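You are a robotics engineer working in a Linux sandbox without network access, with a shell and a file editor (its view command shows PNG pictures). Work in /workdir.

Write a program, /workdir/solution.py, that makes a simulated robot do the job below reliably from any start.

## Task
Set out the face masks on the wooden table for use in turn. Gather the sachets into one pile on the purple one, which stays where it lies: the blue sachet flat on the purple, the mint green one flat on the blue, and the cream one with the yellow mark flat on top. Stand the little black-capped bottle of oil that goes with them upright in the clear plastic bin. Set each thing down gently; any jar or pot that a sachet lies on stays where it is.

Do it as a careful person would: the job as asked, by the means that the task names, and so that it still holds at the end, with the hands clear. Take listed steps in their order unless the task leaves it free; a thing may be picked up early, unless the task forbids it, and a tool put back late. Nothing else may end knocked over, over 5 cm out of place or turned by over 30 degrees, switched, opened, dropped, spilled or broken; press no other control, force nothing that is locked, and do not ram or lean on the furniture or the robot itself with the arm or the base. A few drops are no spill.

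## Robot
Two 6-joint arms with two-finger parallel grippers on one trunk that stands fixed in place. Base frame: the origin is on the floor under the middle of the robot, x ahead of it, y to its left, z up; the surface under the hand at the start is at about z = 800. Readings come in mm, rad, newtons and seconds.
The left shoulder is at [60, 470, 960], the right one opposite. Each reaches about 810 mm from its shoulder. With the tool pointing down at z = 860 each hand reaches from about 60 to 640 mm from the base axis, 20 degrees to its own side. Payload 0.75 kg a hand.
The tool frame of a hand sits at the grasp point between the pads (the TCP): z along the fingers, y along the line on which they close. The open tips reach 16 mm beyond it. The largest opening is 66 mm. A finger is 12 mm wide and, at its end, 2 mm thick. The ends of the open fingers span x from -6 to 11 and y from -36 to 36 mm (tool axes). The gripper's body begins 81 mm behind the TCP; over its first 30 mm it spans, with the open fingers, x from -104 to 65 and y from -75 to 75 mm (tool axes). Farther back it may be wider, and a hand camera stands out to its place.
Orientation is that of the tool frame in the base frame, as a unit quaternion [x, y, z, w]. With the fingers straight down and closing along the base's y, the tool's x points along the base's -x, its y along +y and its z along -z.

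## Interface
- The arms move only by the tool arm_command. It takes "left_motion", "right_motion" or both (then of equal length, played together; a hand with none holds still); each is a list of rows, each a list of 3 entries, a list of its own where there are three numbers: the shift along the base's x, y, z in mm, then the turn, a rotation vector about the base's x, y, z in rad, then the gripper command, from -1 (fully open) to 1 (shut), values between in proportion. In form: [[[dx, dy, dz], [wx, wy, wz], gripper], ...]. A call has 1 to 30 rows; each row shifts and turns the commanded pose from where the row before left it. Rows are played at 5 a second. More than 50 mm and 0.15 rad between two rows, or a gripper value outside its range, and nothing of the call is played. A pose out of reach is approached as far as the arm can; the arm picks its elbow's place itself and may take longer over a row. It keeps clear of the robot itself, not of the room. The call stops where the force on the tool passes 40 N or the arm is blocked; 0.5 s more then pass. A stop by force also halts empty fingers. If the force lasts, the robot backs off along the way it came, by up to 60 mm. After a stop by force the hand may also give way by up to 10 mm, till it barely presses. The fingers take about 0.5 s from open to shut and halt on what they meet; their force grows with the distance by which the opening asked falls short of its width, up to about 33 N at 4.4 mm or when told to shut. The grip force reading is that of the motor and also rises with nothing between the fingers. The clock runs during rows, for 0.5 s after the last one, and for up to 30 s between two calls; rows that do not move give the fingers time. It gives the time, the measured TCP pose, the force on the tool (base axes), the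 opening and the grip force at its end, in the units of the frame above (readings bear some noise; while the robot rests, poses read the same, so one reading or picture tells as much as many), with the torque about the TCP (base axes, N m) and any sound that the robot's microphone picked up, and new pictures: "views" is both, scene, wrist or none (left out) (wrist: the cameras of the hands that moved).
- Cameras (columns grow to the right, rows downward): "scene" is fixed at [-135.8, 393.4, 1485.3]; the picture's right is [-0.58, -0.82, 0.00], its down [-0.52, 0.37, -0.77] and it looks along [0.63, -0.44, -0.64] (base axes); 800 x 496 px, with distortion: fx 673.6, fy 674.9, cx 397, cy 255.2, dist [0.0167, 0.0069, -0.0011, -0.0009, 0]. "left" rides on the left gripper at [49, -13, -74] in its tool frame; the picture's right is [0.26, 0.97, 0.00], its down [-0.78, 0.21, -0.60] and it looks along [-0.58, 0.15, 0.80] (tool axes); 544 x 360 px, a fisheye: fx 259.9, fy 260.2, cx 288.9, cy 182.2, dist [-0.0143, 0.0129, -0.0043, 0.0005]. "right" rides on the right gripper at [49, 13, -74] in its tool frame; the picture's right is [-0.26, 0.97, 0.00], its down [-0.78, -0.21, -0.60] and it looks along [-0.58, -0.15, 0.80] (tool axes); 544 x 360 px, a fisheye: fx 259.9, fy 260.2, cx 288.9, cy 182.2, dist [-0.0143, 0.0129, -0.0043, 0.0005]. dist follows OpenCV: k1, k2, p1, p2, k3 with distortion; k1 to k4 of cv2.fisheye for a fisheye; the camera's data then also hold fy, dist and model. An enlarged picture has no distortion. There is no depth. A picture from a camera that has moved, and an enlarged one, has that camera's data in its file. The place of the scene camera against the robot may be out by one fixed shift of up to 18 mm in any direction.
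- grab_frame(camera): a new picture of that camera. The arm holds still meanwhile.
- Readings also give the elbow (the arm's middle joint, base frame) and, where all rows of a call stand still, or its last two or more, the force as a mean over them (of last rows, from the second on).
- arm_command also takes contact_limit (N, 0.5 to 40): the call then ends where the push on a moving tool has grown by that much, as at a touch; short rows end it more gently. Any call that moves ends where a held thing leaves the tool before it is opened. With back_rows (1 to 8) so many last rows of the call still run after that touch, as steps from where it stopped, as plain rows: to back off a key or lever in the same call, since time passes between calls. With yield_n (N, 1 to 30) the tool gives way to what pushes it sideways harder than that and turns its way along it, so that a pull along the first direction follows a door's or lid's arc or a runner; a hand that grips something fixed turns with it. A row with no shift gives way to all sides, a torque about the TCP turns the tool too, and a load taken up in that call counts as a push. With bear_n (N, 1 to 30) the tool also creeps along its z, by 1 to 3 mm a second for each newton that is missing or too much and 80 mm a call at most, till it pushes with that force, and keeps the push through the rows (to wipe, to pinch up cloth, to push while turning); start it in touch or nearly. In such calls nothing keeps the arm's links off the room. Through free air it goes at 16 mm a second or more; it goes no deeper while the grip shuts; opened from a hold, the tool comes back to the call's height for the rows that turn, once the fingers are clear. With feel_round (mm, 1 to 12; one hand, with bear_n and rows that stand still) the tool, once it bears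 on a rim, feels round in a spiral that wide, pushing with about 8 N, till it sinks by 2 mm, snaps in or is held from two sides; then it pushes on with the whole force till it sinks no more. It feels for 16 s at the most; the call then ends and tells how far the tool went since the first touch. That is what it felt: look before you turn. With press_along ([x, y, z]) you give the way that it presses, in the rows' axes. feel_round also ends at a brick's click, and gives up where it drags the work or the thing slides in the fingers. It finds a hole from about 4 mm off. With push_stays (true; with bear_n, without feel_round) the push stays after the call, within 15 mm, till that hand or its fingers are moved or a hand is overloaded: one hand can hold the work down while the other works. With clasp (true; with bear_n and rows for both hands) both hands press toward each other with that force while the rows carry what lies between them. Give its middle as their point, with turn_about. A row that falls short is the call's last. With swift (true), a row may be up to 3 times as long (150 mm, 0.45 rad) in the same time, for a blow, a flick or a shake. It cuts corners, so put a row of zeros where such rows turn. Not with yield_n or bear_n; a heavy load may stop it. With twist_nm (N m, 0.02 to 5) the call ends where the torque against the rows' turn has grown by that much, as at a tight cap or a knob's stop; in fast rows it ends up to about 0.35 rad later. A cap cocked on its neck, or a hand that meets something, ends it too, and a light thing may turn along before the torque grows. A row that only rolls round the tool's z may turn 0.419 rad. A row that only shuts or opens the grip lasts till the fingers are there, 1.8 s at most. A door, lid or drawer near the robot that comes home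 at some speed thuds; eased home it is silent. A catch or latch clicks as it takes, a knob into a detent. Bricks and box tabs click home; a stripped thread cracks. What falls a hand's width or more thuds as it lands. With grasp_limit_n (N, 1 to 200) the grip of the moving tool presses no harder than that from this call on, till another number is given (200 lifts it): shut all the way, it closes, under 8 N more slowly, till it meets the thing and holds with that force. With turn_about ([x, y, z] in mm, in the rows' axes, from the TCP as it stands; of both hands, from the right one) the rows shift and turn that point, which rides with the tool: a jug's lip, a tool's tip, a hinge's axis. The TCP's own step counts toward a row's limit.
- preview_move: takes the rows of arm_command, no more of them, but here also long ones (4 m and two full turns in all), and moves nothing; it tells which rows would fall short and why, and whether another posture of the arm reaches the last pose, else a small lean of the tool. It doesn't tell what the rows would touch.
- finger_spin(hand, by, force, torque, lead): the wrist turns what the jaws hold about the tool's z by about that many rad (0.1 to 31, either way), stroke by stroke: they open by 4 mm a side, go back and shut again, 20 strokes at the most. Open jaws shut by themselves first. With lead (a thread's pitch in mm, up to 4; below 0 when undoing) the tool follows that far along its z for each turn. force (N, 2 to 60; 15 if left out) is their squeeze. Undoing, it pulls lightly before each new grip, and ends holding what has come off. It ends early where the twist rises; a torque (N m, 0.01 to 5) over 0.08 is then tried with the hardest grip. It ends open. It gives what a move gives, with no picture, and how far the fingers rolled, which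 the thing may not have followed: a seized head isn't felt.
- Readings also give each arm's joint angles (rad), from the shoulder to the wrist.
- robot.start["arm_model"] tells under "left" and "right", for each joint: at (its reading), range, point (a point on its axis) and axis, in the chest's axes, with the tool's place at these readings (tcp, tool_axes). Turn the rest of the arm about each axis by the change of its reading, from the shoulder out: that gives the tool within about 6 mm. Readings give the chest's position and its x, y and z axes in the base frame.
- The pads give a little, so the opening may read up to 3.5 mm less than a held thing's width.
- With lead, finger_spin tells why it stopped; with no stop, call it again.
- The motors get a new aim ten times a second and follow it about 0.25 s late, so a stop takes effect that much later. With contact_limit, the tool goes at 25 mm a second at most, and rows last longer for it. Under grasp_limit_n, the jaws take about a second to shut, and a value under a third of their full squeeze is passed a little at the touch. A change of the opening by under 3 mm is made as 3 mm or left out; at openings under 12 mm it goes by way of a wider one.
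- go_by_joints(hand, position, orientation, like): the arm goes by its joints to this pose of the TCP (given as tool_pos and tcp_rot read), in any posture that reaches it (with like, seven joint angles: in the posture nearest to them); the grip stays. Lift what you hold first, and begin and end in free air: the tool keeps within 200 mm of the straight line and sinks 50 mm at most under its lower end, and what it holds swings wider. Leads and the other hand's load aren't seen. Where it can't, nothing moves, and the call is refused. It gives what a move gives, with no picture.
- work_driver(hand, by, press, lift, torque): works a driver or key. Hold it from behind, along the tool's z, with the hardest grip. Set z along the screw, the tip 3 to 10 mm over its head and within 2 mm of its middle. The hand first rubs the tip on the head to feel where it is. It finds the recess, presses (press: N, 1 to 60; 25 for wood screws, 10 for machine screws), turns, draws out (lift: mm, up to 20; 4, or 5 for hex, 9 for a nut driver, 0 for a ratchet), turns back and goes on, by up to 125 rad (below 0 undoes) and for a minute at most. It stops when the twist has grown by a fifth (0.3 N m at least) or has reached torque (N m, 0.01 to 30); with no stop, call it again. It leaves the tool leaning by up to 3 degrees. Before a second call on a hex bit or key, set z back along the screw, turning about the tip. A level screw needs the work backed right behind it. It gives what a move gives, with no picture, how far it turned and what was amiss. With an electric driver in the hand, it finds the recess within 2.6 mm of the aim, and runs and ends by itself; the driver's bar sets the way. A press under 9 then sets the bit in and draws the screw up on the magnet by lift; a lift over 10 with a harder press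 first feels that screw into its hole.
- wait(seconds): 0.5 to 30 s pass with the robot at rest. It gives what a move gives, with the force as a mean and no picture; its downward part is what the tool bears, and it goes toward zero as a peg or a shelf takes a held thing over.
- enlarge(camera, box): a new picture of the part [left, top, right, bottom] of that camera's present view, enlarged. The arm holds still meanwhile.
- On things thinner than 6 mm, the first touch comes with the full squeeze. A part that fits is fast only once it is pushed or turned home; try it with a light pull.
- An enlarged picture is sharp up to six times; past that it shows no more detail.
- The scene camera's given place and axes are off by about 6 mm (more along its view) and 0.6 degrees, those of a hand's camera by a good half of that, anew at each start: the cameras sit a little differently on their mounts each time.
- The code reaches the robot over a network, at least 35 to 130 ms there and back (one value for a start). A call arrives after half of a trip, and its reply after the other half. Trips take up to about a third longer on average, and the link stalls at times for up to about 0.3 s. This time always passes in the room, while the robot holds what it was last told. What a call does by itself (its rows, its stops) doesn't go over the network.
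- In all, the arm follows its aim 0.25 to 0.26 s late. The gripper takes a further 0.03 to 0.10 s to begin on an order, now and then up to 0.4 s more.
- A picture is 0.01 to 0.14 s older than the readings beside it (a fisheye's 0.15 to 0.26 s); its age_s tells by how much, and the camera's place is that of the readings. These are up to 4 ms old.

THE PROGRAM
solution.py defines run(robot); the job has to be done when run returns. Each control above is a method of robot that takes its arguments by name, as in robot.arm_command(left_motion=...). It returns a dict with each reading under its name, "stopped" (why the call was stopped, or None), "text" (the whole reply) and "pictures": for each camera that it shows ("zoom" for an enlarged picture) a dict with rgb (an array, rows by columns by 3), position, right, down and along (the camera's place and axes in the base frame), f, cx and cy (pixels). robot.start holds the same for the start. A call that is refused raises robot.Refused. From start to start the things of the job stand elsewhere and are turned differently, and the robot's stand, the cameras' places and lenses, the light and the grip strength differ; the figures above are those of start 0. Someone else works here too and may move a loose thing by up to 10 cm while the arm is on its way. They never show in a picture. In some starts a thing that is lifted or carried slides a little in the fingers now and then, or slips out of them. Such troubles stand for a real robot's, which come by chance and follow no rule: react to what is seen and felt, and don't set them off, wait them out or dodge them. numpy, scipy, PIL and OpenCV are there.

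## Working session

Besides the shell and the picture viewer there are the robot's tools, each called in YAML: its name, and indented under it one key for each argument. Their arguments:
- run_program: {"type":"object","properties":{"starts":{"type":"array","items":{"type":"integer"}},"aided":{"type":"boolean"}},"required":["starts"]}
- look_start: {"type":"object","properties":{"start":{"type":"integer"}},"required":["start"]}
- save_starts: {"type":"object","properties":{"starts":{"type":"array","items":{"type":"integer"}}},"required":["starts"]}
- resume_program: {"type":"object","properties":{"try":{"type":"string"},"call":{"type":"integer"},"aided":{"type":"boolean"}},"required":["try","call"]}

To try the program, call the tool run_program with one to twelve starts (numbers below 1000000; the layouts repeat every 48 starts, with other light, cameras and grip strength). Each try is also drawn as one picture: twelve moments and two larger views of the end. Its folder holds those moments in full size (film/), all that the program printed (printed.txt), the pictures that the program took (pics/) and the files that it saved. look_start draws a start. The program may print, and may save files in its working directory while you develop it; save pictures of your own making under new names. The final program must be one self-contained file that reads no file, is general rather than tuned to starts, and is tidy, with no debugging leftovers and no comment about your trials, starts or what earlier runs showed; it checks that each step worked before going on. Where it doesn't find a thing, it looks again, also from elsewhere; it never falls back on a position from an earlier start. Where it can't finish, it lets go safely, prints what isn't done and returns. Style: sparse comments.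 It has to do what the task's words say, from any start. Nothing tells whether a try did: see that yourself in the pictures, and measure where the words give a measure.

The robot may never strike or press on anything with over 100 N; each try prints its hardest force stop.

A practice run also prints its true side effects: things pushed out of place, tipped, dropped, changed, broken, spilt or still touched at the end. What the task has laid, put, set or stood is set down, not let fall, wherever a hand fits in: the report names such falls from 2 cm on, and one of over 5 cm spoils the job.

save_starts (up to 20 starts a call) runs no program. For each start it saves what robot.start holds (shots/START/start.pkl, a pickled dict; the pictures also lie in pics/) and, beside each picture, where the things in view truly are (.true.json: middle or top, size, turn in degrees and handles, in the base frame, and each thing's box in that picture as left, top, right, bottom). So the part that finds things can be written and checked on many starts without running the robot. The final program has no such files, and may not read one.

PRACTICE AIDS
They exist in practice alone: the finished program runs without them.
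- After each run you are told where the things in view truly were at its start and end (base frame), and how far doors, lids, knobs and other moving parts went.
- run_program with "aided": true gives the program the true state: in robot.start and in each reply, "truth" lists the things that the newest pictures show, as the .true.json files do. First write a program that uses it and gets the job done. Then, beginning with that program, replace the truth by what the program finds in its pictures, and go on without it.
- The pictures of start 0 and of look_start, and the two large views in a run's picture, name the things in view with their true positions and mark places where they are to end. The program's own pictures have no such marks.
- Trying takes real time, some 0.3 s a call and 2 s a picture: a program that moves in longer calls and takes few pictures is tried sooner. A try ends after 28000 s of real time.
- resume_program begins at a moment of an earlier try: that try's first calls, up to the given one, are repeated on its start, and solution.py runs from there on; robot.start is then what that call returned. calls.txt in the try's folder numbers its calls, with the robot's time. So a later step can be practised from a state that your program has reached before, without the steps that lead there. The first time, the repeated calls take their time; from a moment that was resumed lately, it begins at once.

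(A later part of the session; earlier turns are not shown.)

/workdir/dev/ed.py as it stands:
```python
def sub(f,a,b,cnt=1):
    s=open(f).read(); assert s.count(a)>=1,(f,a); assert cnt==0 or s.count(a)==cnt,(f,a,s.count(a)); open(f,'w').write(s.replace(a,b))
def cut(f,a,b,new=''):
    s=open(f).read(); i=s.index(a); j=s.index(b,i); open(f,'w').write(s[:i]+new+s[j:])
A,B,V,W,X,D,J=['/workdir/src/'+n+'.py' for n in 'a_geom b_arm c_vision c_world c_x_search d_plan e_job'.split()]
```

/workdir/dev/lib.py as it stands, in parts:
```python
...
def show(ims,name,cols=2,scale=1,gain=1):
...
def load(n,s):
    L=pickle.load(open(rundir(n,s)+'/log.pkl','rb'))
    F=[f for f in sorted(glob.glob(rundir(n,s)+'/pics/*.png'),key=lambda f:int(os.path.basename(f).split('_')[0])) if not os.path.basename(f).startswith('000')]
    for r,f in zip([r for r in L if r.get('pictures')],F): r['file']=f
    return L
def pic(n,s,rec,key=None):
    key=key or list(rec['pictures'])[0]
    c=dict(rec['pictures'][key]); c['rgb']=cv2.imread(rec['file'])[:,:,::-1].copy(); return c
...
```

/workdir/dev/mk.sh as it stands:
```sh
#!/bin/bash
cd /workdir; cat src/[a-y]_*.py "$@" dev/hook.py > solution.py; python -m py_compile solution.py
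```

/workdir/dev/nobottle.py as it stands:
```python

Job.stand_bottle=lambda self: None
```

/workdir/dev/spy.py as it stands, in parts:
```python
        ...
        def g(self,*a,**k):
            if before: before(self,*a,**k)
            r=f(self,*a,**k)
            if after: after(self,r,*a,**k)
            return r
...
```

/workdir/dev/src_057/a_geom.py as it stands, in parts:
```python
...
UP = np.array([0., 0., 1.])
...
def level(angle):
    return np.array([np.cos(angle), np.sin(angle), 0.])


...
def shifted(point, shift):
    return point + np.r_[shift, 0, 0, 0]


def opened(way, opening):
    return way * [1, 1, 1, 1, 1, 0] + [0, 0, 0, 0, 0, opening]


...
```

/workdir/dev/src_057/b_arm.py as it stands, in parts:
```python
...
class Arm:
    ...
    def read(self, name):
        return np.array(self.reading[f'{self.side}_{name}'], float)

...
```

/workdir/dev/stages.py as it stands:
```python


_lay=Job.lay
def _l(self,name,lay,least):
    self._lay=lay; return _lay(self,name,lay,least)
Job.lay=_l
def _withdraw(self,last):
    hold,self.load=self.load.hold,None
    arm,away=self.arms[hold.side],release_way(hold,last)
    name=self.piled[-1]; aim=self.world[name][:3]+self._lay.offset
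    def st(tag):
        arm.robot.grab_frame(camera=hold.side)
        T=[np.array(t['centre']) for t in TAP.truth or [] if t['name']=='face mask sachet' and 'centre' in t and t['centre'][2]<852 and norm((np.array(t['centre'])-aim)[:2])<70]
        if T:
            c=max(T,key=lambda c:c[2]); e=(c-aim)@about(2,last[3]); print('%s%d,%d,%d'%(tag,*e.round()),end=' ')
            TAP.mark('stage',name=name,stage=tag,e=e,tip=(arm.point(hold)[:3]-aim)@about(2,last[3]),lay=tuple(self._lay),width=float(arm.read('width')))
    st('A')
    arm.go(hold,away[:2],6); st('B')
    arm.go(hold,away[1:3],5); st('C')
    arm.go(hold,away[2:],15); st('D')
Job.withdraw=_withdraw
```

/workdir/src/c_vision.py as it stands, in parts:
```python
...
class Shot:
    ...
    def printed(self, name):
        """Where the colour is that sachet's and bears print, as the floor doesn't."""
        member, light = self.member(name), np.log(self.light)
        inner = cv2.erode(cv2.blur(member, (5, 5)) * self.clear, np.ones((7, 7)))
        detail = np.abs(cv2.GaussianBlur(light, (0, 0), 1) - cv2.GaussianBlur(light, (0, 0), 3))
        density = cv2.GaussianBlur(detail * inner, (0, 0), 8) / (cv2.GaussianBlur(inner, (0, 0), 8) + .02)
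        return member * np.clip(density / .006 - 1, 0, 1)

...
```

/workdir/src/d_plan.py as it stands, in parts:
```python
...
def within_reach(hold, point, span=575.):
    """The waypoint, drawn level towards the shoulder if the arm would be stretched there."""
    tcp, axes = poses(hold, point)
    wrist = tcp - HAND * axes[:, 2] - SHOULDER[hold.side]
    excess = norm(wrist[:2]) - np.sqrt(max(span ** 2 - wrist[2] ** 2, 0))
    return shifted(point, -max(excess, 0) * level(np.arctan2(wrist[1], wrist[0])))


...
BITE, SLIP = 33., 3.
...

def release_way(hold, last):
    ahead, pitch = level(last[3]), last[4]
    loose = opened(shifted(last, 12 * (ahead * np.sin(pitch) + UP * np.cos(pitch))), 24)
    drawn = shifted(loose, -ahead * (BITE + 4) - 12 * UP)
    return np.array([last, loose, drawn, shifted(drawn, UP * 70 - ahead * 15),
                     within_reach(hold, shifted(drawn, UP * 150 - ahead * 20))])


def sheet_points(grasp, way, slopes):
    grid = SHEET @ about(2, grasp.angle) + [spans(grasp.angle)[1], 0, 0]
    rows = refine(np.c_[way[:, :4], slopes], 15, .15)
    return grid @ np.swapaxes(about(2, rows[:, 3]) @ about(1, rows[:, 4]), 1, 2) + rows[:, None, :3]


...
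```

run_program:
  starts: [337,345,377,327,308,430,405,211,5088,320]
  aided: true

```text
start 337: the program ran to its end; ended at 244 s after 148 calls; force stops 0; side effects: none; picture: runs/060_start337/film.png
truly, at the start (base frame, mm): oil dropper bottle middle [400.0, 49.0, 840.0], turned -90.0 degrees; clear organiser bin top [535.0, -164.0, 803.0], turned 178.0 degrees; face mask sachet middle [370.0, -91.0, 897.0], turned -90.0 degrees; face mask sachet middle [559.0, 69.0, 802.0], turned -168.0 degrees; face mask sachet middle [580.0, 259.0, 855.0], turned -90.0 degrees; face mask sachet middle [380.0, 189.0, 855.0], turned -90.0 degrees; cotton bud pot middle [370.0, -91.0, 847.0], turned -90.0 degrees; lid middle [400.0, 49.0, 874.0], turned -90.0 degrees; clay mask jar middle [380.0, 189.0, 825.0], turned -90.0 degrees; clear organiser bin middle [535.0, -164.0, 837.0], turned 178.0 degrees
truly, at the end (base frame, mm): oil dropper bottle middle [400.0, 49.0, 840.0], turned -90.0 degrees; clear organiser bin top [535.0, -164.0, 803.0], turned 178.0 degrees; face mask sachet middle [558.0, 75.0, 807.0]; face mask sachet middle [559.0, 69.0, 802.0], turned -168.0 degrees; face mask sachet middle [559.0, 77.0, 811.0]; face mask sachet middle [558.0, 76.0, 815.0]; lid middle [380.0, 187.0, 848.0], turned -90.0 degrees
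views 5
bl ru f90 p20 w2.1/0 w1.7/1 >+26 p47/48 s45 A-4,15,14 B3,15,14 C2,17,0 D2,17,0 (3 7 t9) 
mi lu f90 p20 w1.7/0 w1.7/0 >-69 p47/48 s0 A-7,1,16 B-3,1,16 C-5,1,-2 D-5,1,-2 (0 2 t1) 
cr lu f90 p20 w1.5/0 w1.5/0 >-69 p38/39 s0 A-2,0,12 B0,-1,14 C-11,-1,-2 D-11,-1,-2 (-6 0 t-1) Done: the sachets are piled and the bottle stands in the bin.
M241

start 345: the program ran to its end; ended at 242 s after 147 calls; force stops 0; side effects: none; picture: runs/060_start345/film.png
truly, at the start (base frame, mm): oil dropper bottle middle [400.0, 56.0, 840.0], turned -90.0 degrees; clear organiser bin top [530.0, -134.0, 803.0], turned 0.0 degrees; face mask sachet middle [370.0, -84.0, 897.0], turned -90.0 degrees; face mask sachet middle [527.0, 90.0, 802.0], turned 118.0 degrees; face mask sachet middle [580.0, 266.0, 855.0], turned -90.0 degrees; face mask sachet middle [380.0, 196.0, 855.0], turned -90.0 degrees; lid middle [400.0, 56.0, 874.0], turned -90.0 degrees; clay mask jar middle [380.0, 196.0, 825.0], turned -90.0 degrees; cotton bud pot middle [370.0, -84.0, 847.0], turned -90.0 degrees; face cream jar middle [580.0, 266.0, 825.0], turned -90.0 degrees; clear organiser bin middle [530.0, -134.0, 837.0], turned 0.0 degrees
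truly, at the end (base frame, mm): oil dropper bottle middle [400.0, 56.0, 840.0], turned -90.0 degrees; clear organiser bin top [530.0, -134.0, 803.0], turned 0.0 degrees; face mask sachet middle [521.0, 72.0, 806.0]; face mask sachet middle [527.0, 90.0, 802.0], turned 118.0 degrees; face mask sachet middle [521.0, 86.0, 811.0]; face mask sachet middle [523.0, 90.0, 815.0]; lid middle [380.0, 194.0, 848.0], turned -90.0 degrees; dial middle [-50.0, -720.0, 868.0], turned to 0.0 degrees (shut 0.0, open 355.0)
truly, parts that move: dial turns from 0 (shut) to 355 (open) degrees: 0 at the start, 0 to 0 on the way, 0 at the end
views 5
bl ru f90 p20 w1.6/1 w1.9/1 >+40 p47/48 s20 o12 A-6,4,16 B-1,4,16 C-13,4,2 D-22,7,0 (-23 0 t4) 
mi lu f90 p20 w1.9/2 w1.9/1 >-80 p47/48 s0 A-4,-4,16 B-1,-5,16 C-5,-4,-2 D-5,-4,-2 (-4 -3 t-7) 
cr lu f90 p20 w1.9/0 w1.9/2 >-70 p38/39 s0 A-4,-1,14 B0,-1,14 C-4,-1,-2 D-4,-1,-2 (-4 -1 t-5) Done: the sachets are piled and the bottle stands in the bin.
M241

start 377: the program ran to its end; ended at 248 s after 142 calls; force stops 0; side effects: none; picture: runs/060_start377/film.png
truly, at the start (base frame, mm): oil dropper bottle middle [383.0, -60.0, 840.0], turned -90.0 degrees; clear organiser bin top [526.0, -259.0, 803.0], turned -158.0 degrees; face mask sachet middle [353.0, -200.0, 897.0], turned -90.0 degrees; face mask sachet middle [586.0, -9.0, 802.0], turned -142.0 degrees; face mask sachet middle [563.0, 150.0, 855.0], turned -90.0 degrees; face mask sachet middle [363.0, 80.0, 855.0], turned -90.0 degrees; lid middle [383.0, -60.0, 874.0], turned -90.0 degrees; cotton bud pot middle [353.0, -200.0, 847.0], turned -90.0 degrees; clay mask jar middle [363.0, 80.0, 825.0], turned -90.0 degrees; clear organiser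 bin middle [526.0, -259.0, 837.0], turned -158.0 degrees
truly, at the end (base frame, mm): oil dropper bottle middle [383.0, -60.0, 840.0], turned -90.0 degrees; clear organiser bin top [526.0, -259.0, 803.0], turned -158.0 degrees; face mask sachet middle [598.0, -9.0, 807.0]; face mask sachet middle [585.0, -9.0, 802.0], turned -143.0 degrees; face mask sachet middle [589.0, -2.0, 810.0]; face mask sachet middle [583.0, 2.0, 814.0]; cotton bud pot middle [353.0, -199.0, 847.0], turned -90.0 degrees; dial middle [0.0, -770.0, 868.0], turned to 0.0 degrees (shut 0.0, open 355.0)
truly, parts that move: dial turns from 0 (shut) to 355 (open) degrees: 0 at the start, 0 to 0 on the way, 0 at the end
views 6
bl ru f90 p20 w1.5/1 w1.6/1 >+30 p47/48 s0 A-8,6,16 B6,9,12 C5,9,0 D5,9,0 (11 6 t8) 
mi lu f90 p20 w1.9/1 w1.5/0 >-51 p47/48 s20 A-4,-7,16 B-2,-6,16 C-5,-5,-2 D-5,-5,-2 (-13 0 t3) 
cr lu f90 p20 w1.9/1 w1.5/1 T0.23 >-32 p47/48 s0 A-4,-2,18 B-1,-2,16 C-5,-3,-4 D-5,-2,-4 (-11 5 t1) Done: the sachets are piled and the bottle stands in the bin.
M239

start 327: the program ran to its end; ended at 249 s after 150 calls; force stops 0; side effects: none; picture: runs/060_start327/film.png
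truly, at the start (base frame, mm): oil dropper bottle middle [348.0, -10.0, 840.0], turned -90.0 degrees; clear organiser bin top [517.0, -160.0, 803.0], turned -95.0 degrees; face mask sachet middle [318.0, -150.0, 897.0], turned -90.0 degrees; face mask sachet middle [556.0, 58.0, 802.0], turned 127.0 degrees; face mask sachet middle [528.0, 200.0, 855.0], turned -90.0 degrees; face mask sachet middle [328.0, 130.0, 855.0], turned -90.0 degrees; clay mask jar middle [328.0, 130.0, 825.0], turned -90.0 degrees; cotton bud pot middle [318.0, -150.0, 847.0], turned -90.0 degrees; lid middle [348.0, -10.0, 874.0], turned -90.0 degrees; face cream jar middle [528.0, 200.0, 825.0], turned -90.0 degrees; clear organiser bin middle [517.0, -160.0, 837.0], turned -95.0 degrees
truly, at the end (base frame, mm): oil dropper bottle middle [348.0, -10.0, 840.0], turned -90.0 degrees; clear organiser bin top [517.0, -160.0, 803.0], turned -95.0 degrees; face mask sachet middle [553.0, 63.0, 806.0]; face mask sachet middle [556.0, 58.0, 802.0], turned 127.0 degrees; face mask sachet middle [545.0, 62.0, 811.0]; face mask sachet middle [554.0, 58.0, 815.0]; dial middle [-50.0, -720.0, 868.0], turned to 0.0 degrees (shut 0.0, open 355.0)
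truly, parts that move: dial turns from 0 (shut) to 355 (open) degrees: 0 at the start, 0 to 0 on the way, 0 at the end
views 7
bl ru f90 p20 w1.7/1 w1.5/2 >+36 p47/48 s20 A-7,11,14 B-1,11,14 C-2,11,-2 D-2,11,-2 (1 7 t7) 
mi lu f90 p20 w2.0/4 w2.0/0 >-50 p57/58 s0 A-12,-7,20 B-5,-7,20 C-10,-8,-2 D-9,-7,-2 (-8 -5 t-4) 
cr lu f90 p20 w2.0/2 w2.0/3 >-50 p57/58 s0 A-5,-3,14 B6,-2,14 C0,-2,-2 D0,-2,-2 (3 1 t-10) Done: the sachets are piled and the bottle stands in the bin.
M240

start 308: the program ran to its end; ended at 286 s after 156 calls; force stops 0; side effects: none; picture: runs/060_start308/film.png
truly, at the start (base frame, mm): oil dropper bottle middle [344.0, -10.0, 840.0], turned -90.0 degrees; clear organiser bin top [506.0, -200.0, 803.0], turned 69.0 degrees; face mask sachet middle [314.0, -150.0, 897.0], turned -90.0 degrees; face mask sachet middle [546.0, 29.0, 802.0], turned -33.0 degrees; face mask sachet middle [524.0, 200.0, 855.0], turned -90.0 degrees; face mask sachet middle [324.0, 130.0, 855.0], turned -90.0 degrees; clay mask jar middle [324.0, 130.0, 825.0], turned -90.0 degrees; lid middle [344.0, -10.0, 874.0], turned -90.0 degrees; cotton bud pot middle [314.0, -150.0, 847.0], turned -90.0 degrees; face cream jar middle [524.0, 200.0, 825.0], turned -90.0 degrees; clear organiser bin middle [506.0, -200.0, 837.0], turned 69.0 degrees
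truly, at the end (base frame, mm): oil dropper bottle middle [344.0, -10.0, 840.0], turned -90.0 degrees; clear organiser bin top [506.0, -200.0, 803.0], turned 69.0 degrees; face mask sachet middle [551.0, 29.0, 807.0]; face mask sachet middle [546.0, 29.0, 802.0], turned -33.0 degrees; face mask sachet middle [542.0, 35.0, 811.0]; face mask sachet middle [539.0, 28.0, 815.0]
views 6
bl ru f90 p20 <bl0.15 w0.00?27>Setback: the blue sachet is not where it was
@27 
bl ru f102 p20 w1.9/3 w1.6/2 >+26 p47/48 s20 A-10,1,18 B-2,2,16 C-1,-1,0 D-1,-1,0 (3 0 t0) 
mi lu f90 p20 w1.9/2 w1.9/1 >-51 p57/58 s0 A-6,-3,16 B4,-4,20 C-3,-5,-2 D-3,-5,-2 (-8 -1 t1) 
cr lu f90 p20 w1.9/2 w1.9/2 T0.21 >-22 p47/48 s0 A-3,-10,14 B1,-10,16 C-3,-11,-2 D-3,-11,-2 (-5 -5 t-5) Done: the sachets are piled and the bottle stands in the bin.
M240

start 430: the program ran to its end; ended at 243 s after 143 calls; force stops 0; side effects: none; picture: runs/060_start430/film.png
truly, at the start (base frame, mm): oil dropper bottle middle [400.0, 101.0, 840.0], turned -90.0 degrees; clear organiser bin top [501.0, -153.0, 803.0], turned 3.0 degrees; face mask sachet middle [370.0, -39.0, 897.0], turned -90.0 degrees; face mask sachet middle [578.0, 159.0, 802.0], turned -180.0 degrees; face mask sachet middle [580.0, 311.0, 855.0], turned -90.0 degrees; face mask sachet middle [380.0, 241.0, 855.0], turned -90.0 degrees; cotton bud pot middle [370.0, -39.0, 847.0], turned -90.0 degrees; clay mask jar middle [380.0, 241.0, 825.0], turned -90.0 degrees; lid middle [400.0, 101.0, 874.0], turned -90.0 degrees; clear organiser bin middle [501.0, -153.0, 837.0], turned 3.0 degrees
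truly, at the end (base frame, mm): oil dropper bottle middle [400.0, 101.0, 840.0], turned -90.0 degrees; clear organiser bin top [501.0, -153.0, 803.0], turned 3.0 degrees; face mask sachet middle [599.0, 145.0, 807.0]; face mask sachet middle [578.0, 159.0, 802.0], turned -180.0 degrees; face mask sachet middle [592.0, 150.0, 811.0]; face mask sachet middle [577.0, 152.0, 815.0]; lid middle [380.0, 241.0, 848.0], turned -90.0 degrees; clay mask jar middle [380.0, 241.0, 825.0], turned -90.0 degrees; lid middle [580.0, 310.0, 848.0], turned -90.0 degrees; dial middle [-50.0, -720.0, 868.0], turned to 0.0 degrees (shut 0.0, open 355.0)
truly, parts that move: dial turns from 0 (shut) to 355 (open) degrees: 0 at the start, 0 to 0 on the way, 0 at the end
views 5
bl lu f102 p20 w1.5/1 w1.9/1 >-1 p57/58 s0 o20 A-20,1,14 B1,-1,0 C1,-1,0 D1,-1,0 (7 1 t6) 
mi lu f90 p20 w1.9/0 w1.5/1 >-1 p57/58 s0 A-11,-3,14 B-1,-3,16 C-1,-4,-2 D-1,-4,-2 (4 -1 t-1) 
cr lu f90 p20 w1.5/2 w1.5/0 >-1 p57/58 s0 A-10,-4,16 B-7,-5,18 C-14,-5,-2 D-14,-5,-2 (-9 -3 t-1) Done: the sachets are piled and the bottle stands in the bin.
M240

start 405: the program ran to its end; ended at 237 s after 148 calls; force stops 0; side effects: none; picture: runs/060_start405/film.png
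truly, at the start (base frame, mm): oil dropper bottle middle [400.0, 69.0, 840.0], turned -90.0 degrees; clear organiser bin top [527.0, -109.0, 803.0], turned 2.0 degrees; face mask sachet middle [370.0, -71.0, 897.0], turned -90.0 degrees; face mask sachet middle [536.0, 114.0, 802.0], turned 62.0 degrees; face mask sachet middle [580.0, 279.0, 855.0], turned -90.0 degrees; face mask sachet middle [380.0, 209.0, 855.0], turned -90.0 degrees; cotton bud pot middle [370.0, -71.0, 847.0], turned -90.0 degrees; lid middle [400.0, 69.0, 874.0], turned -90.0 degrees; clear organiser bin middle [527.0, -109.0, 837.0], turned 2.0 degrees; clay mask jar middle [380.0, 209.0, 825.0], turned -90.0 degrees; face cream jar middle [580.0, 279.0, 825.0], turned -90.0 degrees
truly, at the end (base frame, mm): oil dropper bottle middle [400.0, 69.0, 840.0], turned -90.0 degrees; clear organiser bin top [527.0, -109.0, 803.0], turned 2.0 degrees; face mask sachet middle [552.0, 97.0, 807.0]; face mask sachet middle [536.0, 114.0, 802.0], turned 62.0 degrees; face mask sachet middle [536.0, 90.0, 811.0]; face mask sachet middle [537.0, 102.0, 815.0]; lid middle [380.0, 209.0, 848.0], turned -90.0 degrees
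views 5
bl ld f0 p20 w2.2/2 Tnan >-7 p47/48 s0 o20 A-4,6,10 B4,5,10 C2,5,0 D2,5,0 (3 1 t1) 
mi lu f114 p20 w2.2/1 w1.4/2 >-77 p57/58 s0 A-6,-6,18 B10,-8,14 C10,-11,-2 D10,-11,-2 (14 -11 t-3) 
cr lu f90 p20 w2.2/0 w1.4/0 >-78 p38/39 s0 A-5,0,14 B-1,2,12 C-3,1,-2 D-3,1,-2 (0 1 t-1) Done: the sachets are piled and the bottle stands in the bin.
M240

start 211: the program ran to its end; ended at 256 s after 148 calls; force stops 0; side effects: none; picture: runs/060_start211/film.png
truly, at the start (base frame, mm): oil dropper bottle middle [308.0, -60.0, 840.0], turned -90.0 degrees; clear organiser bin top [433.0, -241.0, 803.0], turned -5.0 degrees; face mask sachet middle [278.0, -200.0, 897.0], turned -90.0 degrees; face mask sachet middle [565.0, -23.0, 802.0], turned -54.0 degrees; face mask sachet middle [488.0, 150.0, 855.0], turned -90.0 degrees; face mask sachet middle [288.0, 80.0, 855.0], turned -90.0 degrees; lid middle [288.0, 80.0, 848.0], turned -90.0 degrees; lid middle [308.0, -60.0, 874.0], turned -90.0 degrees; cotton bud pot middle [278.0, -200.0, 847.0], turned -90.0 degrees; clay mask jar middle [288.0, 80.0, 825.0], turned -90.0 degrees; clear organiser bin middle [433.0, -241.0, 837.0], turned -5.0 degrees; face cream jar middle [488.0, 150.0, 825.0], turned -90.0 degrees
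truly, at the end (base frame, mm): oil dropper bottle middle [308.0, -60.0, 840.0], turned -90.0 degrees; clear organiser bin top [433.0, -241.0, 803.0], turned -5.0 degrees; face mask sachet middle [562.0, -21.0, 807.0]; face mask sachet middle [565.0, -23.0, 802.0], turned -54.0 degrees; face mask sachet middle [560.0, -25.0, 811.0]; face mask sachet middle [561.0, -25.0, 815.0]; cotton bud pot middle [278.0, -200.0, 847.0], turned -90.0 degrees; clear organiser bin middle [433.0, -241.0, 837.0], turned -5.0 degrees
views 9
bl rd f0 p20 w1.9/1 >+1 p38/39 s0 A-7,6,10 B-4,5,12 C-6,5,0 D-6,5,0 (-3 2 t0) 
mi lu f90 p20 w1.9/1 w1.9/1 >-34 p47/48 s0 A-5,-6,16 B1,-6,18 C-3,-5,-2 D-3,-5,-2 (-3 -4 t-1) 
cr lu f90 p20 w1.9/1 w1.9/0 >-34 p47/48 s0 A-5,-3,16 B1,-4,16 C-1,-4,-2 D-1,-4,-2 (-1 -2 t-5) Done: the sachets are piled and the bottle stands in the bin.
M238

start 5088: the program ran to its end; ended at 246 s after 142 calls; force stops 0; side effects: none; picture: runs/060_start5088/film.png
truly, at the start (base frame, mm): oil dropper bottle middle [400.0, 64.0, 840.0], turned -90.0 degrees; face mask sachet middle [370.0, -76.0, 897.0], turned -90.0 degrees; face mask sachet middle [520.0, 162.0, 802.0], turned 95.0 degrees; face mask sachet middle [580.0, 274.0, 855.0], turned -90.0 degrees; face mask sachet middle [380.0, 204.0, 855.0], turned -90.0 degrees; cotton bud pot middle [370.0, -76.0, 847.0], turned -90.0 degrees; lid middle [400.0, 64.0, 874.0], turned -90.0 degrees; clear organiser bin middle [521.0, -115.0, 837.0], turned -176.0 degrees; clay mask jar middle [380.0, 204.0, 825.0], turned -90.0 degrees
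truly, at the end (base frame, mm): oil dropper bottle middle [400.0, 64.0, 840.0], turned -90.0 degrees; clear organiser bin top [521.0, -115.0, 803.0], turned -176.0 degrees; face mask sachet middle [544.0, 127.0, 806.0]; face mask sachet middle [520.0, 162.0, 802.0], turned 96.0 degrees; face mask sachet middle [556.0, 135.0, 810.0]; face mask sachet middle [538.0, 154.0, 814.0]; lid middle [380.0, 203.0, 848.0], turned -90.0 degrees
views 5
bl lu f102 p20 w1.9/3 w1.3/1 >+6 p67/68 s0 o32 A-19,-3,18 B12,-3,-2 C12,-3,-2 D12,-3,-2 (11 -6 t7) 
mi lu f114 p20 w1.3/1 w1.3/1 >-65 p57/58 s0 o20 A-5,5,14 B6,5,12 C8,3,-2 D8,3,-2 (5 -20 t11) 
cr lu f90 p20 w2.1/2 w2.1/1 >-75 p38/68 s0 A-6,5,14 B-2,4,14 C-6,4,-4 D-6,4,-4 (-5 2 t1) Done: the sachets are piled and the bottle stands in the bin.
M239

start 320: the program ran to its end; ended at 255 s after 143 calls; force stops 0; side effects: none; picture: runs/060_start320/film.png
truly, at the start (base frame, mm): oil dropper bottle middle [400.0, 110.0, 840.0], turned -90.0 degrees; clear organiser bin top [511.0, -128.0, 803.0], turned 2.0 degrees; face mask sachet middle [370.0, -30.0, 897.0], turned -90.0 degrees; face mask sachet middle [608.0, 88.0, 802.0], turned -169.0 degrees; face mask sachet middle [580.0, 320.0, 855.0], turned -90.0 degrees; face mask sachet middle [380.0, 250.0, 855.0], turned -90.0 degrees; cotton bud pot middle [370.0, -30.0, 847.0], turned -90.0 degrees; lid middle [400.0, 110.0, 874.0], turned -90.0 degrees; clay mask jar middle [380.0, 250.0, 825.0], turned -90.0 degrees; clear organiser bin middle [511.0, -128.0, 837.0], turned 2.0 degrees; face cream jar middle [580.0, 320.0, 825.0], turned -90.0 degrees
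truly, at the end (base frame, mm): oil dropper bottle middle [400.0, 110.0, 840.0], turned -90.0 degrees; clear organiser bin top [511.0, -128.0, 803.0], turned 2.0 degrees; face mask sachet middle [636.0, 74.0, 806.0]; face mask sachet middle [608.0, 88.0, 802.0], turned -169.0 degrees; face mask sachet middle [619.0, 85.0, 811.0]; face mask sachet middle [610.0, 84.0, 815.0]; lid middle [380.0, 250.0, 848.0], turned -90.0 degrees; clay mask jar middle [380.0, 250.0, 825.0], turned -90.0 degrees; lid middle [580.0, 318.0, 848.0], turned -90.0 degrees
truly, parts that move: dial turns from 0 (shut) to 355 (open) degrees: 0 at the start, 0 to 0 on the way, 0 at the end
views 5
bl lu f102 p20 w2.0/1 w2.0/3 >-14 p47/48 s0 o12 A-3,-12,14 B7,-12,14 C10,-16,0 D10,-16,0 (15 -10 t-4) 
mi lu f90 p20 w2.0/0 w1.6/2 >-14 p47/48 s0 A-6,-6,14 B-1,-5,14 C-4,-5,-2 D-4,-5,-2 (-1 2 t4) 
cr lu f90 p20 w2.0/1 w2.0/1 >-64 p38/39 s0 A1,-9,16 B8,-9,14 C2,-11,-2 D2,-11,-2 (-1 -5 t-6) Done: the sachets are piled and the bottle stands in the bin.
M242
```

```bash
cd /workdir; python - <<'E'
exec(open('dev/ed.py').read())
cut(D,"def release_way","def sheet_points",'''def release_way(hold, last):
    """The lower finger stays while the hand opens, and is then drawn out; opening on keeps the sachet from wedging."""
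    ahead = level(last[3])
    across = ahead * np.sin(last[4]) + UP * np.cos(last[4])
    loose = opened(shifted(last, 14 * across), 28)
    drawn = opened(shifted(last, 24 * across - ahead * (BITE + 4) - 12 * UP), 48)
    return np.array([last, loose, drawn, shifted(drawn, UP * 70 - ahead * 15),
                     within_reach(hold, shifted(drawn, UP * 150 - ahead * 20))])


''')
E
dev/mk.sh dev/spy.py dev/nobottle.py dev/stages.py
cat > dev/stagestat.py <<'E'
import glob,re,sys,numpy as np
for k in sys.argv[1:]:
    R=[]
    for f in sorted(glob.glob('runs/%03d_start*/printed.txt'%int(k))):
        for m in re.finditer(r'\n(bl|mi|cr) .*?>[+-]\d+ p(\d+)/.*?A(\S+) B(\S+) C(\S+) D(\S+) ',open(f).read()):
            R.append([m[1]=='bl',int(m[2])]+[int(x) for g in m.groups()[2:] for x in g.split(',')])
    R=np.array(R)
    for p in (38,47,57,67):
        for b in (1,0):
            r=R[(R[:,1]==p)&(R[:,0]==b)]
            if len(r): print(k,p,'bl' if b else 'mc','A>B',r[:,5]-r[:,2],'B>D',r[:,11]-r[:,5],'D',r[:,11])
E
python dev/stagestat.py 60
```

```text
60 38 bl A>B [3] B>D [-2] D [-6]
60 38 mc A>B [7 2 4 4 4] B>D [ -6 -11  -4  -2  -4] D [  2 -11  -4  -3  -6]
60 47 bl A>B [ 8 10  6  7  5 14  8] B>D [  1   3  -1  -1 -21  -1  -2] D [ -1  10  -2   2 -22   5   2]
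60 47 mc A>B [6 6 4 5 4 3 2 3] B>D [-4 -2 -4 -3 -2 -4 -3 -4] D [-3 -1 -3 -4 -5 -5 -5 -5]
60 57 bl A>B [21] B>D [0] D [1]
60 57 mc A>B [10  7 11 16 10  3 11] B>D [-7 -4 -6  0  0 -7  2] D [ -3  -9   0  10  -1 -14   8]
60 67 bl A>B [31] B>D [0] D [12]
```

run_program:
  starts: [337,345,377,327,308,430,405,320]
  aided: true

```text
start 337: the program ran to its end; ended at 244 s after 142 calls; force stops 0; side effects: none; picture: runs/061_start337/film.png
truly, at the start (base frame, mm): oil dropper bottle middle [400.0, 49.0, 840.0], turned -90.0 degrees; clear organiser bin top [535.0, -164.0, 803.0], turned 178.0 degrees; face mask sachet middle [370.0, -91.0, 897.0], turned -90.0 degrees; face mask sachet middle [559.0, 69.0, 802.0], turned -168.0 degrees; face mask sachet middle [580.0, 259.0, 855.0], turned -90.0 degrees; face mask sachet middle [380.0, 189.0, 855.0], turned -90.0 degrees; cotton bud pot middle [370.0, -91.0, 847.0], turned -90.0 degrees; lid middle [400.0, 49.0, 874.0], turned -90.0 degrees; clay mask jar middle [380.0, 189.0, 825.0], turned -90.0 degrees; clear organiser bin middle [535.0, -164.0, 837.0], turned 178.0 degrees
truly, at the end (base frame, mm): oil dropper bottle middle [400.0, 49.0, 840.0], turned -90.0 degrees; clear organiser bin top [535.0, -164.0, 803.0], turned 178.0 degrees; face mask sachet middle [535.0, 61.0, 807.0]; face mask sachet middle [559.0, 69.0, 802.0], turned -168.0 degrees; face mask sachet middle [545.0, 65.0, 810.0]; face mask sachet middle [554.0, 66.0, 814.0]; lid middle [380.0, 186.0, 848.0], turned -90.0 degrees
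views 5
bl ru f90 p20 w1.7/1 w1.5/1 >+36 p47/48 s20 A-3,14,12 B2,14,12 C-14,17,2 D-25,17,0 (-26 8 t10) 
mi lu f90 p20 w1.7/0 w1.5/0 >-80 p47/48 s0 A-9,-1,14 B-4,-1,16 C-7,-2,-2 D-7,-2,-2 (-1 -1 t5) 
cr lu f90 p20 w1.5/0 w1.9/0 >-20 p47/48 s0 A-5,2,16 B-1,2,16 C-3,2,-4 D-3,2,-4 (1 0 t-1) Done: the sachets are piled and the bottle stands in the bin.
M239

start 345: the program ran to its end; ended at 238 s after 142 calls; force stops 0; side effects: none; picture: runs/061_start345/film.png
truly, at the start (base frame, mm): oil dropper bottle middle [400.0, 56.0, 840.0], turned -90.0 degrees; clear organiser bin top [530.0, -134.0, 803.0], turned 0.0 degrees; face mask sachet middle [370.0, -84.0, 897.0], turned -90.0 degrees; face mask sachet middle [527.0, 90.0, 802.0], turned 118.0 degrees; face mask sachet middle [580.0, 266.0, 855.0], turned -90.0 degrees; face mask sachet middle [380.0, 196.0, 855.0], turned -90.0 degrees; lid middle [400.0, 56.0, 874.0], turned -90.0 degrees; clay mask jar middle [380.0, 196.0, 825.0], turned -90.0 degrees; cotton bud pot middle [370.0, -84.0, 847.0], turned -90.0 degrees; face cream jar middle [580.0, 266.0, 825.0], turned -90.0 degrees; clear organiser bin middle [530.0, -134.0, 837.0], turned 0.0 degrees
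truly, at the end (base frame, mm): oil dropper bottle middle [400.0, 56.0, 840.0], turned -90.0 degrees; clear organiser bin top [530.0, -134.0, 803.0], turned 0.0 degrees; face mask sachet middle [521.0, 77.0, 807.0]; face mask sachet middle [527.0, 90.0, 802.0], turned 118.0 degrees; face mask sachet middle [525.0, 89.0, 811.0]; face mask sachet middle [521.0, 89.0, 815.0]; lid middle [380.0, 194.0, 848.0], turned -90.0 degrees; dial middle [-50.0, -720.0, 868.0], turned to 0.0 degrees (shut 0.0, open 355.0)
truly, parts that move: dial turns from 0 (shut) to 355 (open) degrees: 0 at the start, 0 to 0 on the way, 0 at the end
views 5
bl ru f90 p20 w1.6/1 w2.6/0 >+40 p47/48 s20 o12 A2,6,14 B13,6,10 C-14,8,2 D-20,9,0 (-21 3 t7) 
mi lu f90 p20 w1.9/0 w1.6/1 >-80 p47/48 s0 A-5,0,16 B-1,1,16 C-6,1,-2 D-6,1,-2 (-5 1 t-2) 
cr lu f90 p20 w1.6/1 w1.9/1 >-69 p38/39 s0 A-5,-3,16 B0,-4,14 C-2,-5,-2 D-2,-5,-2 (-3 -5 t-3) Done: the sachets are piled and the bottle stands in the bin.
M240

start 377: the program ran to its end; ended at 239 s after 141 calls; force stops 0; side effects: none; picture: runs/061_start377/film.png
truly, at the start (base frame, mm): oil dropper bottle middle [383.0, -60.0, 840.0], turned -90.0 degrees; clear organiser bin top [526.0, -259.0, 803.0], turned -158.0 degrees; face mask sachet middle [353.0, -200.0, 897.0], turned -90.0 degrees; face mask sachet middle [586.0, -9.0, 802.0], turned -142.0 degrees; face mask sachet middle [563.0, 150.0, 855.0], turned -90.0 degrees; face mask sachet middle [363.0, 80.0, 855.0], turned -90.0 degrees; lid middle [383.0, -60.0, 874.0], turned -90.0 degrees; cotton bud pot middle [353.0, -200.0, 847.0], turned -90.0 degrees; clay mask jar middle [363.0, 80.0, 825.0], turned -90.0 degrees; clear organiser bin middle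 [526.0, -259.0, 837.0], turned -158.0 degrees
truly, at the end (base frame, mm): oil dropper bottle middle [383.0, -60.0, 840.0], turned -90.0 degrees; clear organiser bin top [526.0, -259.0, 803.0], turned -158.0 degrees; face mask sachet middle [591.0, -22.0, 807.0]; face mask sachet middle [586.0, -9.0, 802.0], turned -142.0 degrees; face mask sachet middle [582.0, -14.0, 810.0]; face mask sachet middle [581.0, -16.0, 814.0]; cotton bud pot middle [353.0, -200.0, 847.0], turned -90.0 degrees; dial middle [0.0, -770.0, 868.0], turned to 0.0 degrees (shut 0.0, open 355.0)
truly, parts that move: dial turns from 0 (shut) to 355 (open) degrees: 0 at the start, 0 to 0 on the way, 0 at the end
views 6
bl ru f90 p20 w1.5/1 w1.6/1 >+31 p47/48 s0 A-12,-1,16 B-4,-1,16 C-9,0,0 D-9,0,0 (-5 -2 t-1) 
mi lu f90 p20 w0.9/0 w1.9/0 >-52 p47/48 s20 A-6,-8,16 B-1,-8,16 C-1,-8,-2 D-1,-8,-2 (-7 -2 t0) 
cr lu f90 p20 w1.6/0 w1.3/1 T0.28 >-42 p47/48 s0 A-3,-8,16 B2,-9,14 C1,-10,-4 D1,-10,-4 (-3 -3 t-3) Done: the sachets are piled and the bottle stands in the bin.
M240

start 327: the program ran to its end; ended at 235 s after 145 calls; force stops 0; side effects: none; picture: runs/061_start327/film.png
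truly, at the start (base frame, mm): oil dropper bottle middle [348.0, -10.0, 840.0], turned -90.0 degrees; clear organiser bin top [517.0, -160.0, 803.0], turned -95.0 degrees; face mask sachet middle [318.0, -150.0, 897.0], turned -90.0 degrees; face mask sachet middle [556.0, 58.0, 802.0], turned 127.0 degrees; face mask sachet middle [528.0, 200.0, 855.0], turned -90.0 degrees; face mask sachet middle [328.0, 130.0, 855.0], turned -90.0 degrees; clay mask jar middle [328.0, 130.0, 825.0], turned -90.0 degrees; cotton bud pot middle [318.0, -150.0, 847.0], turned -90.0 degrees; lid middle [348.0, -10.0, 874.0], turned -90.0 degrees; face cream jar middle [528.0, 200.0, 825.0], turned -90.0 degrees; clear organiser bin middle [517.0, -160.0, 837.0], turned -95.0 degrees
truly, at the end (base frame, mm): oil dropper bottle middle [348.0, -10.0, 840.0], turned -90.0 degrees; clear organiser bin top [517.0, -160.0, 803.0], turned -95.0 degrees; face mask sachet middle [534.0, 50.0, 806.0]; face mask sachet middle [556.0, 58.0, 802.0], turned 127.0 degrees; face mask sachet middle [539.0, 56.0, 811.0]; face mask sachet middle [544.0, 62.0, 815.0]; dial middle [-50.0, -720.0, 868.0], turned to 0.0 degrees (shut 0.0, open 355.0)
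truly, parts that move: dial turns from 0 (shut) to 355 (open) degrees: 0 at the start, 0 to 0 on the way, 0 at the end
views 7
bl ru f90 p20 w1.5/1 w1.5/1 >+36 p47/48 s20 A-8,9,16 B1,10,14 C-17,12,2 D-25,13,-2 (-23 8 t9) 
mi lu f90 p20 w1.3/2 w1.3/1 >-50 p57/58 s0 A-9,-6,20 B-1,-6,20 C-8,-6,-2 D-8,-6,-2 (-7 -4 t1) 
cr lu f90 p20 w1.8/0 w1.8/1 >-50 p57/58 s0 A-7,0,16 B1,0,16 C-9,-2,-2 D-9,-2,-2 (-8 -4 t0) Done: the sachets are piled and the bottle stands in the bin.
M243

start 308: the program ran to its end; ended at 274 s after 148 calls; force stops 0; side effects: none; picture: runs/061_start308/film.png
truly, at the start (base frame, mm): oil dropper bottle middle [344.0, -10.0, 840.0], turned -90.0 degrees; clear organiser bin top [506.0, -200.0, 803.0], turned 69.0 degrees; face mask sachet middle [314.0, -150.0, 897.0], turned -90.0 degrees; face mask sachet middle [546.0, 29.0, 802.0], turned -33.0 degrees; face mask sachet middle [524.0, 200.0, 855.0], turned -90.0 degrees; face mask sachet middle [324.0, 130.0, 855.0], turned -90.0 degrees; clay mask jar middle [324.0, 130.0, 825.0], turned -90.0 degrees; lid middle [344.0, -10.0, 874.0], turned -90.0 degrees; cotton bud pot middle [314.0, -150.0, 847.0], turned -90.0 degrees; face cream jar middle [524.0, 200.0, 825.0], turned -90.0 degrees; clear organiser bin middle [506.0, -200.0, 837.0], turned 69.0 degrees
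truly, at the end (base frame, mm): oil dropper bottle middle [344.0, -10.0, 840.0], turned -90.0 degrees; clear organiser bin top [506.0, -200.0, 803.0], turned 69.0 degrees; face mask sachet middle [547.0, 37.0, 807.0]; face mask sachet middle [546.0, 29.0, 802.0], turned -33.0 degrees; face mask sachet middle [537.0, 38.0, 811.0]; face mask sachet middle [541.0, 31.0, 815.0]; dial middle [-50.0, -720.0, 868.0], turned to 0.0 degrees (shut 0.0, open 355.0)
truly, parts that move: dial turns from 0 (shut) to 355 (open) degrees: 0 at the start, 0 to 0 on the way, 0 at the end
views 8
bl ru f90 p20 w1.1/0 w1.9/0 >+35 p47/48 s0 A-8,4,14 B0,5,14 C0,5,0 D0,5,0 (5 5 t1) 
mi lu f90 p20 w1.9/2 w1.9/2 >-41 p57/58 s0 A-2,-7,18 B3,-7,20 C-6,-7,-2 D-6,-7,-2 (-9 -2 t0) 
cr lu f90 p20 w1.9/1 w1.6/0 >-22 p47/48 s0 A-3,-10,14 B5,-10,14 C0,-9,-2 D0,-9,-2 (0 -2 t-3) Done: the sachets are piled and the bottle stands in the bin.
M242

start 430: the program ran to its end; ended at 237 s after 138 calls; force stops 0; side effects: none; picture: runs/061_start430/film.png
truly, at the start (base frame, mm): oil dropper bottle middle [400.0, 101.0, 840.0], turned -90.0 degrees; clear organiser bin top [501.0, -153.0, 803.0], turned 3.0 degrees; face mask sachet middle [370.0, -39.0, 897.0], turned -90.0 degrees; face mask sachet middle [578.0, 159.0, 802.0], turned -180.0 degrees; face mask sachet middle [580.0, 311.0, 855.0], turned -90.0 degrees; face mask sachet middle [380.0, 241.0, 855.0], turned -90.0 degrees; cotton bud pot middle [370.0, -39.0, 847.0], turned -90.0 degrees; clay mask jar middle [380.0, 241.0, 825.0], turned -90.0 degrees; lid middle [400.0, 101.0, 874.0], turned -90.0 degrees; clear organiser bin middle [501.0, -153.0, 837.0], turned 3.0 degrees
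truly, at the end (base frame, mm): oil dropper bottle middle [400.0, 101.0, 840.0], turned -90.0 degrees; clear organiser bin top [501.0, -153.0, 803.0], turned 3.0 degrees; face mask sachet middle [600.0, 141.0, 806.0]; face mask sachet middle [578.0, 159.0, 802.0], turned -180.0 degrees; face mask sachet middle [596.0, 146.0, 811.0]; face mask sachet middle [580.0, 148.0, 815.0]; lid middle [380.0, 241.0, 848.0], turned -90.0 degrees; clay mask jar middle [380.0, 241.0, 825.0], turned -90.0 degrees; lid middle [580.0, 310.0, 848.0], turned -90.0 degrees; dial middle [-50.0, -720.0, 868.0], turned to 0.0 degrees (shut 0.0, open 355.0)
truly, parts that move: dial turns from 0 (shut) to 355 (open) degrees: 0 at the start, 0 to 0 on the way, 0 at the end
views 5
bl lu f102 p20 w1.9/1 w1.9/3 >-1 p57/58 s0 o20 A-15,-2,12 B1,-4,0 C1,-4,0 D1,-4,0 (7 -3 t1) 
mi lu f90 p20 w1.5/0 w1.9/0 >-1 p57/58 s0 A-9,-5,16 B2,-4,18 C0,-6,-2 D0,-6,-2 (5 -4 t-3) 
cr lu f90 p20 w1.5/1 w1.1/1 >-1 p57/58 s0 A-9,-6,16 B-4,-7,16 C-11,-7,-2 D-11,-7,-2 (-7 -4 t-2) Done: the sachets are piled and the bottle stands in the bin.
M239

start 405: the program ran to its end; ended at 234 s after 150 calls; force stops 0; side effects: none; picture: runs/061_start405/film.png
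truly, at the start (base frame, mm): oil dropper bottle middle [400.0, 69.0, 840.0], turned -90.0 degrees; clear organiser bin top [527.0, -109.0, 803.0], turned 2.0 degrees; face mask sachet middle [370.0, -71.0, 897.0], turned -90.0 degrees; face mask sachet middle [536.0, 114.0, 802.0], turned 62.0 degrees; face mask sachet middle [580.0, 279.0, 855.0], turned -90.0 degrees; face mask sachet middle [380.0, 209.0, 855.0], turned -90.0 degrees; cotton bud pot middle [370.0, -71.0, 847.0], turned -90.0 degrees; lid middle [400.0, 69.0, 874.0], turned -90.0 degrees; clear organiser bin middle [527.0, -109.0, 837.0], turned 2.0 degrees; clay mask jar middle [380.0, 209.0, 825.0], turned -90.0 degrees; face cream jar middle [580.0, 279.0, 825.0], turned -90.0 degrees
truly, at the end (base frame, mm): oil dropper bottle middle [400.0, 69.0, 840.0], turned -90.0 degrees; clear organiser bin top [527.0, -109.0, 803.0], turned 2.0 degrees; face mask sachet middle [539.0, 113.0, 807.0]; face mask sachet middle [536.0, 114.0, 802.0], turned 62.0 degrees; face mask sachet middle [539.0, 120.0, 811.0]; face mask sachet middle [525.0, 124.0, 815.0]; lid middle [380.0, 209.0, 848.0], turned -90.0 degrees; clay mask jar middle [380.0, 209.0, 825.0], turned -90.0 degrees
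views 5
bl ru f90 p20 w1.8/1 w2.2/2 >+40 p38/39 s20 o12 A-6,4,16 B-3,5,16 C-7,5,0 D-7,5,0 (-11 3 t-5) 
mi lu f90 p20 w1.8/1 w1.4/1 >-107 p57/58 s0 A-9,2,16 B-2,1,16 C-15,1,2 D-14,0,-2 (-5 -1 t1) 
cr lu f90 p20 w1.4/0 w1.1/28 >-97 p57/58 s0 A-13,-7,18 B-4,-8,16 C-13,-12,-2 D-13,-12,-2 (-5 -13 t-11) Done: the sachets are piled and the bottle stands in the bin.
M238

start 320: the program ran to its end; ended at 247 s after 144 calls; force stops 0; side effects: none; picture: runs/061_start320/film.png
truly, at the start (base frame, mm): oil dropper bottle middle [400.0, 110.0, 840.0], turned -90.0 degrees; clear organiser bin top [511.0, -128.0, 803.0], turned 2.0 degrees; face mask sachet middle [370.0, -30.0, 897.0], turned -90.0 degrees; face mask sachet middle [608.0, 88.0, 802.0], turned -169.0 degrees; face mask sachet middle [580.0, 320.0, 855.0], turned -90.0 degrees; face mask sachet middle [380.0, 250.0, 855.0], turned -90.0 degrees; cotton bud pot middle [370.0, -30.0, 847.0], turned -90.0 degrees; lid middle [400.0, 110.0, 874.0], turned -90.0 degrees; clay mask jar middle [380.0, 250.0, 825.0], turned -90.0 degrees; clear organiser bin middle [511.0, -128.0, 837.0], turned 2.0 degrees; face cream jar middle [580.0, 320.0, 825.0], turned -90.0 degrees
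truly, at the end (base frame, mm): oil dropper bottle middle [400.0, 110.0, 840.0], turned -90.0 degrees; clear organiser bin top [511.0, -128.0, 803.0], turned 2.0 degrees; face mask sachet middle [613.0, 81.0, 807.0]; face mask sachet middle [608.0, 88.0, 802.0], turned -169.0 degrees; face mask sachet middle [609.0, 85.0, 811.0]; face mask sachet middle [605.0, 91.0, 815.0]; lid middle [380.0, 250.0, 848.0], turned -90.0 degrees; clay mask jar middle [380.0, 250.0, 825.0], turned -90.0 degrees; lid middle [580.0, 319.0, 848.0], turned -90.0 degrees
truly, parts that move: dial turns from 0 (shut) to 355 (open) degrees: 0 at the start, 0 to 0 on the way, 0 at the end
views 5
bl lu f102 p20 w2.0/0 w2.0/3 >-54 p47/48 s0 A-4,-9,16 B5,-8,18 C5,-10,0 D5,-10,0 (5 -3 t5) 
mi lu f90 p20 w2.0/0 w2.0/3 >-4 p47/48 s0 A-6,-5,14 B0,-5,16 C-5,-6,-2 D-5,-6,-2 (-4 1 t6) 
cr lu f90 p20 w2.0/0 w1.6/1 >-64 p38/39 s0 A2,-6,14 B3,-7,18 C0,-6,-2 D0,-6,-2 (-6 -2 t-1) Done: the sachets are piled and the bottle stands in the bin.
M240
```

```bash
cd /workdir; python - <<'E'
exec(open('dev/lib.py').read())
ims=[]
for k,s in ((61,337),(61,327),(61,308)):
    L=load(k,s); idx=[i for i,r in enumerate(L) if r['call']=='mark' and r['tag']=='stage' and r['name']=='blue']
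    for i in idx[:3]:
        ims.append(pic(k,s,L[i-1])['rgb']); print(s,L[i]['stage'],L[i]['e'],L[i]['tip'].round(),L[i]['width'])
show(ims,'a',cols=3,gain=1.5,scale=.85)
E
```

```text
337 A [-3.13 14.31 12.5 ] [-34.   0.  22.] 1.7
337 B [ 1.86 14.35 12.5 ] [-25.  -0.  31.] 28.3
337 C [-13.56  17.02   2.5 ] [-55.   2.  27.] 48.5
327 A [-8.06  9.15 16.5 ] [-33.  -0.  27.] 1.5
327 B [ 1.13  9.93 13.5 ] [-23.  -1.  33.] 28.3
327 C [-17.12  11.96   2.5 ] [-52.  -0.  30.] 48.4
308 A [-7.56  4.44 13.5 ] [-33.   1.  27.] 1.9
308 B [ 0.22  5.06 14.5 ] [-23.   3.  36.] 27.8
308 C [ 0.22  5.06 -0.5 ] [-50.   2.  31.] 48.1
```

View /workdir/view/a.png

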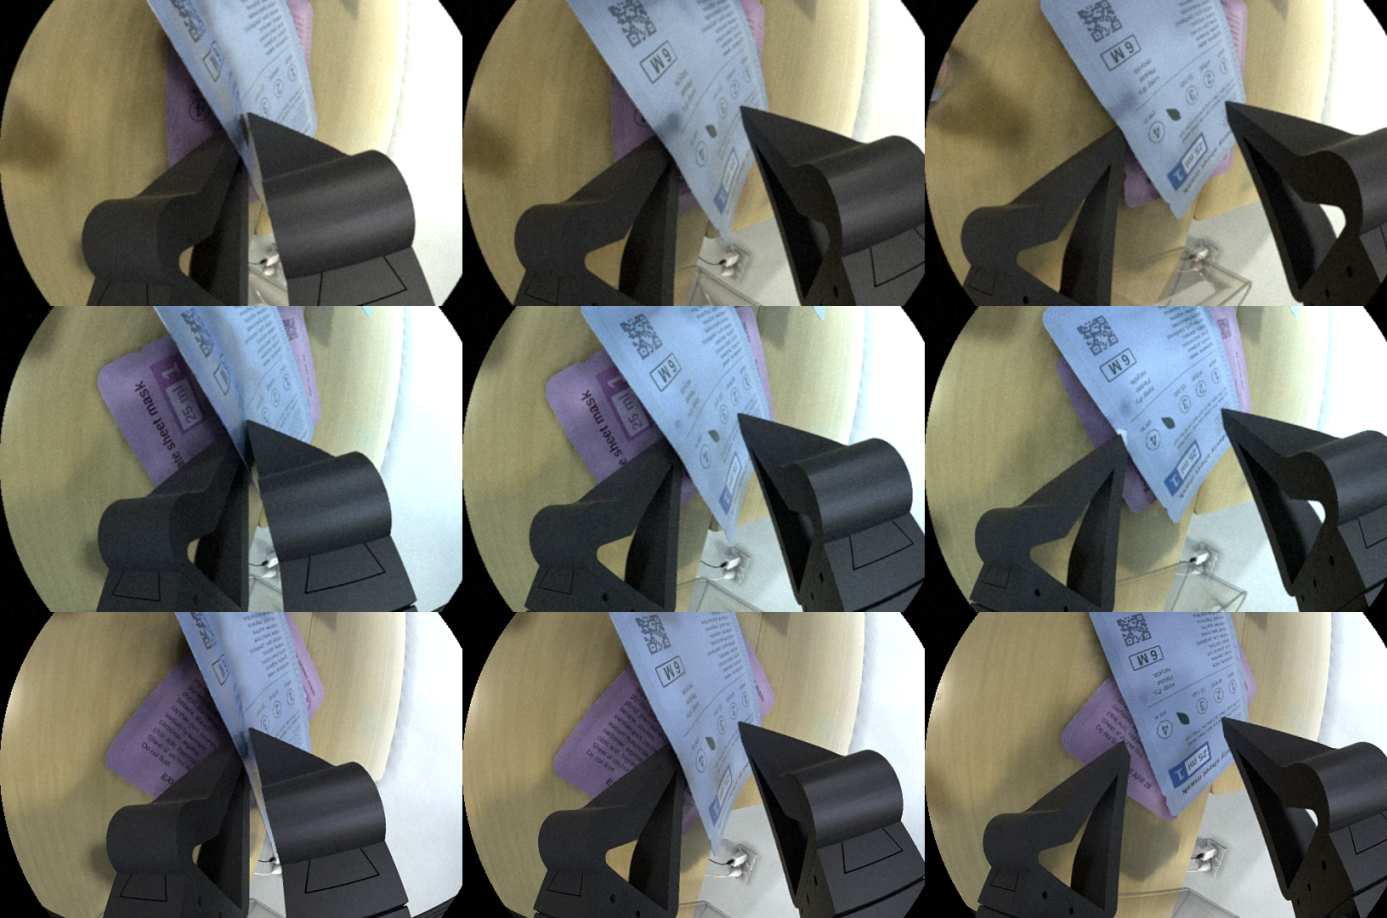

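```bash
cd /workdir; python - <<'E'
exec(open('dev/ed.py').read())
s=open('dev/final_058.py').read(); i=s.index('def release_way'); j=s.index('def sheet_points')
cut(D,"def release_way","def sheet_points",s[i:j])
E
cat src/[a-y]_*.py | md5sum; md5sum dev/final_058.py; cat dev/only_blue.py; sed 's/arm.go(hold,away\[1:3\],5)/arm.go(hold,away[1:3],45)/' dev/stages.py > dev/stages_fast.py; dev/mk.sh dev/spy.py dev/only_blue.py dev/stages_fast.py
```

```text
057ab91ab19d7754216eb4e8a4af6717  -
057ab91ab19d7754216eb4e8a4af6717  dev/final_058.py


Job.do=lambda self: [self.attempt(self.survey),self.attempt(self.stack,'blue')][:0]
```

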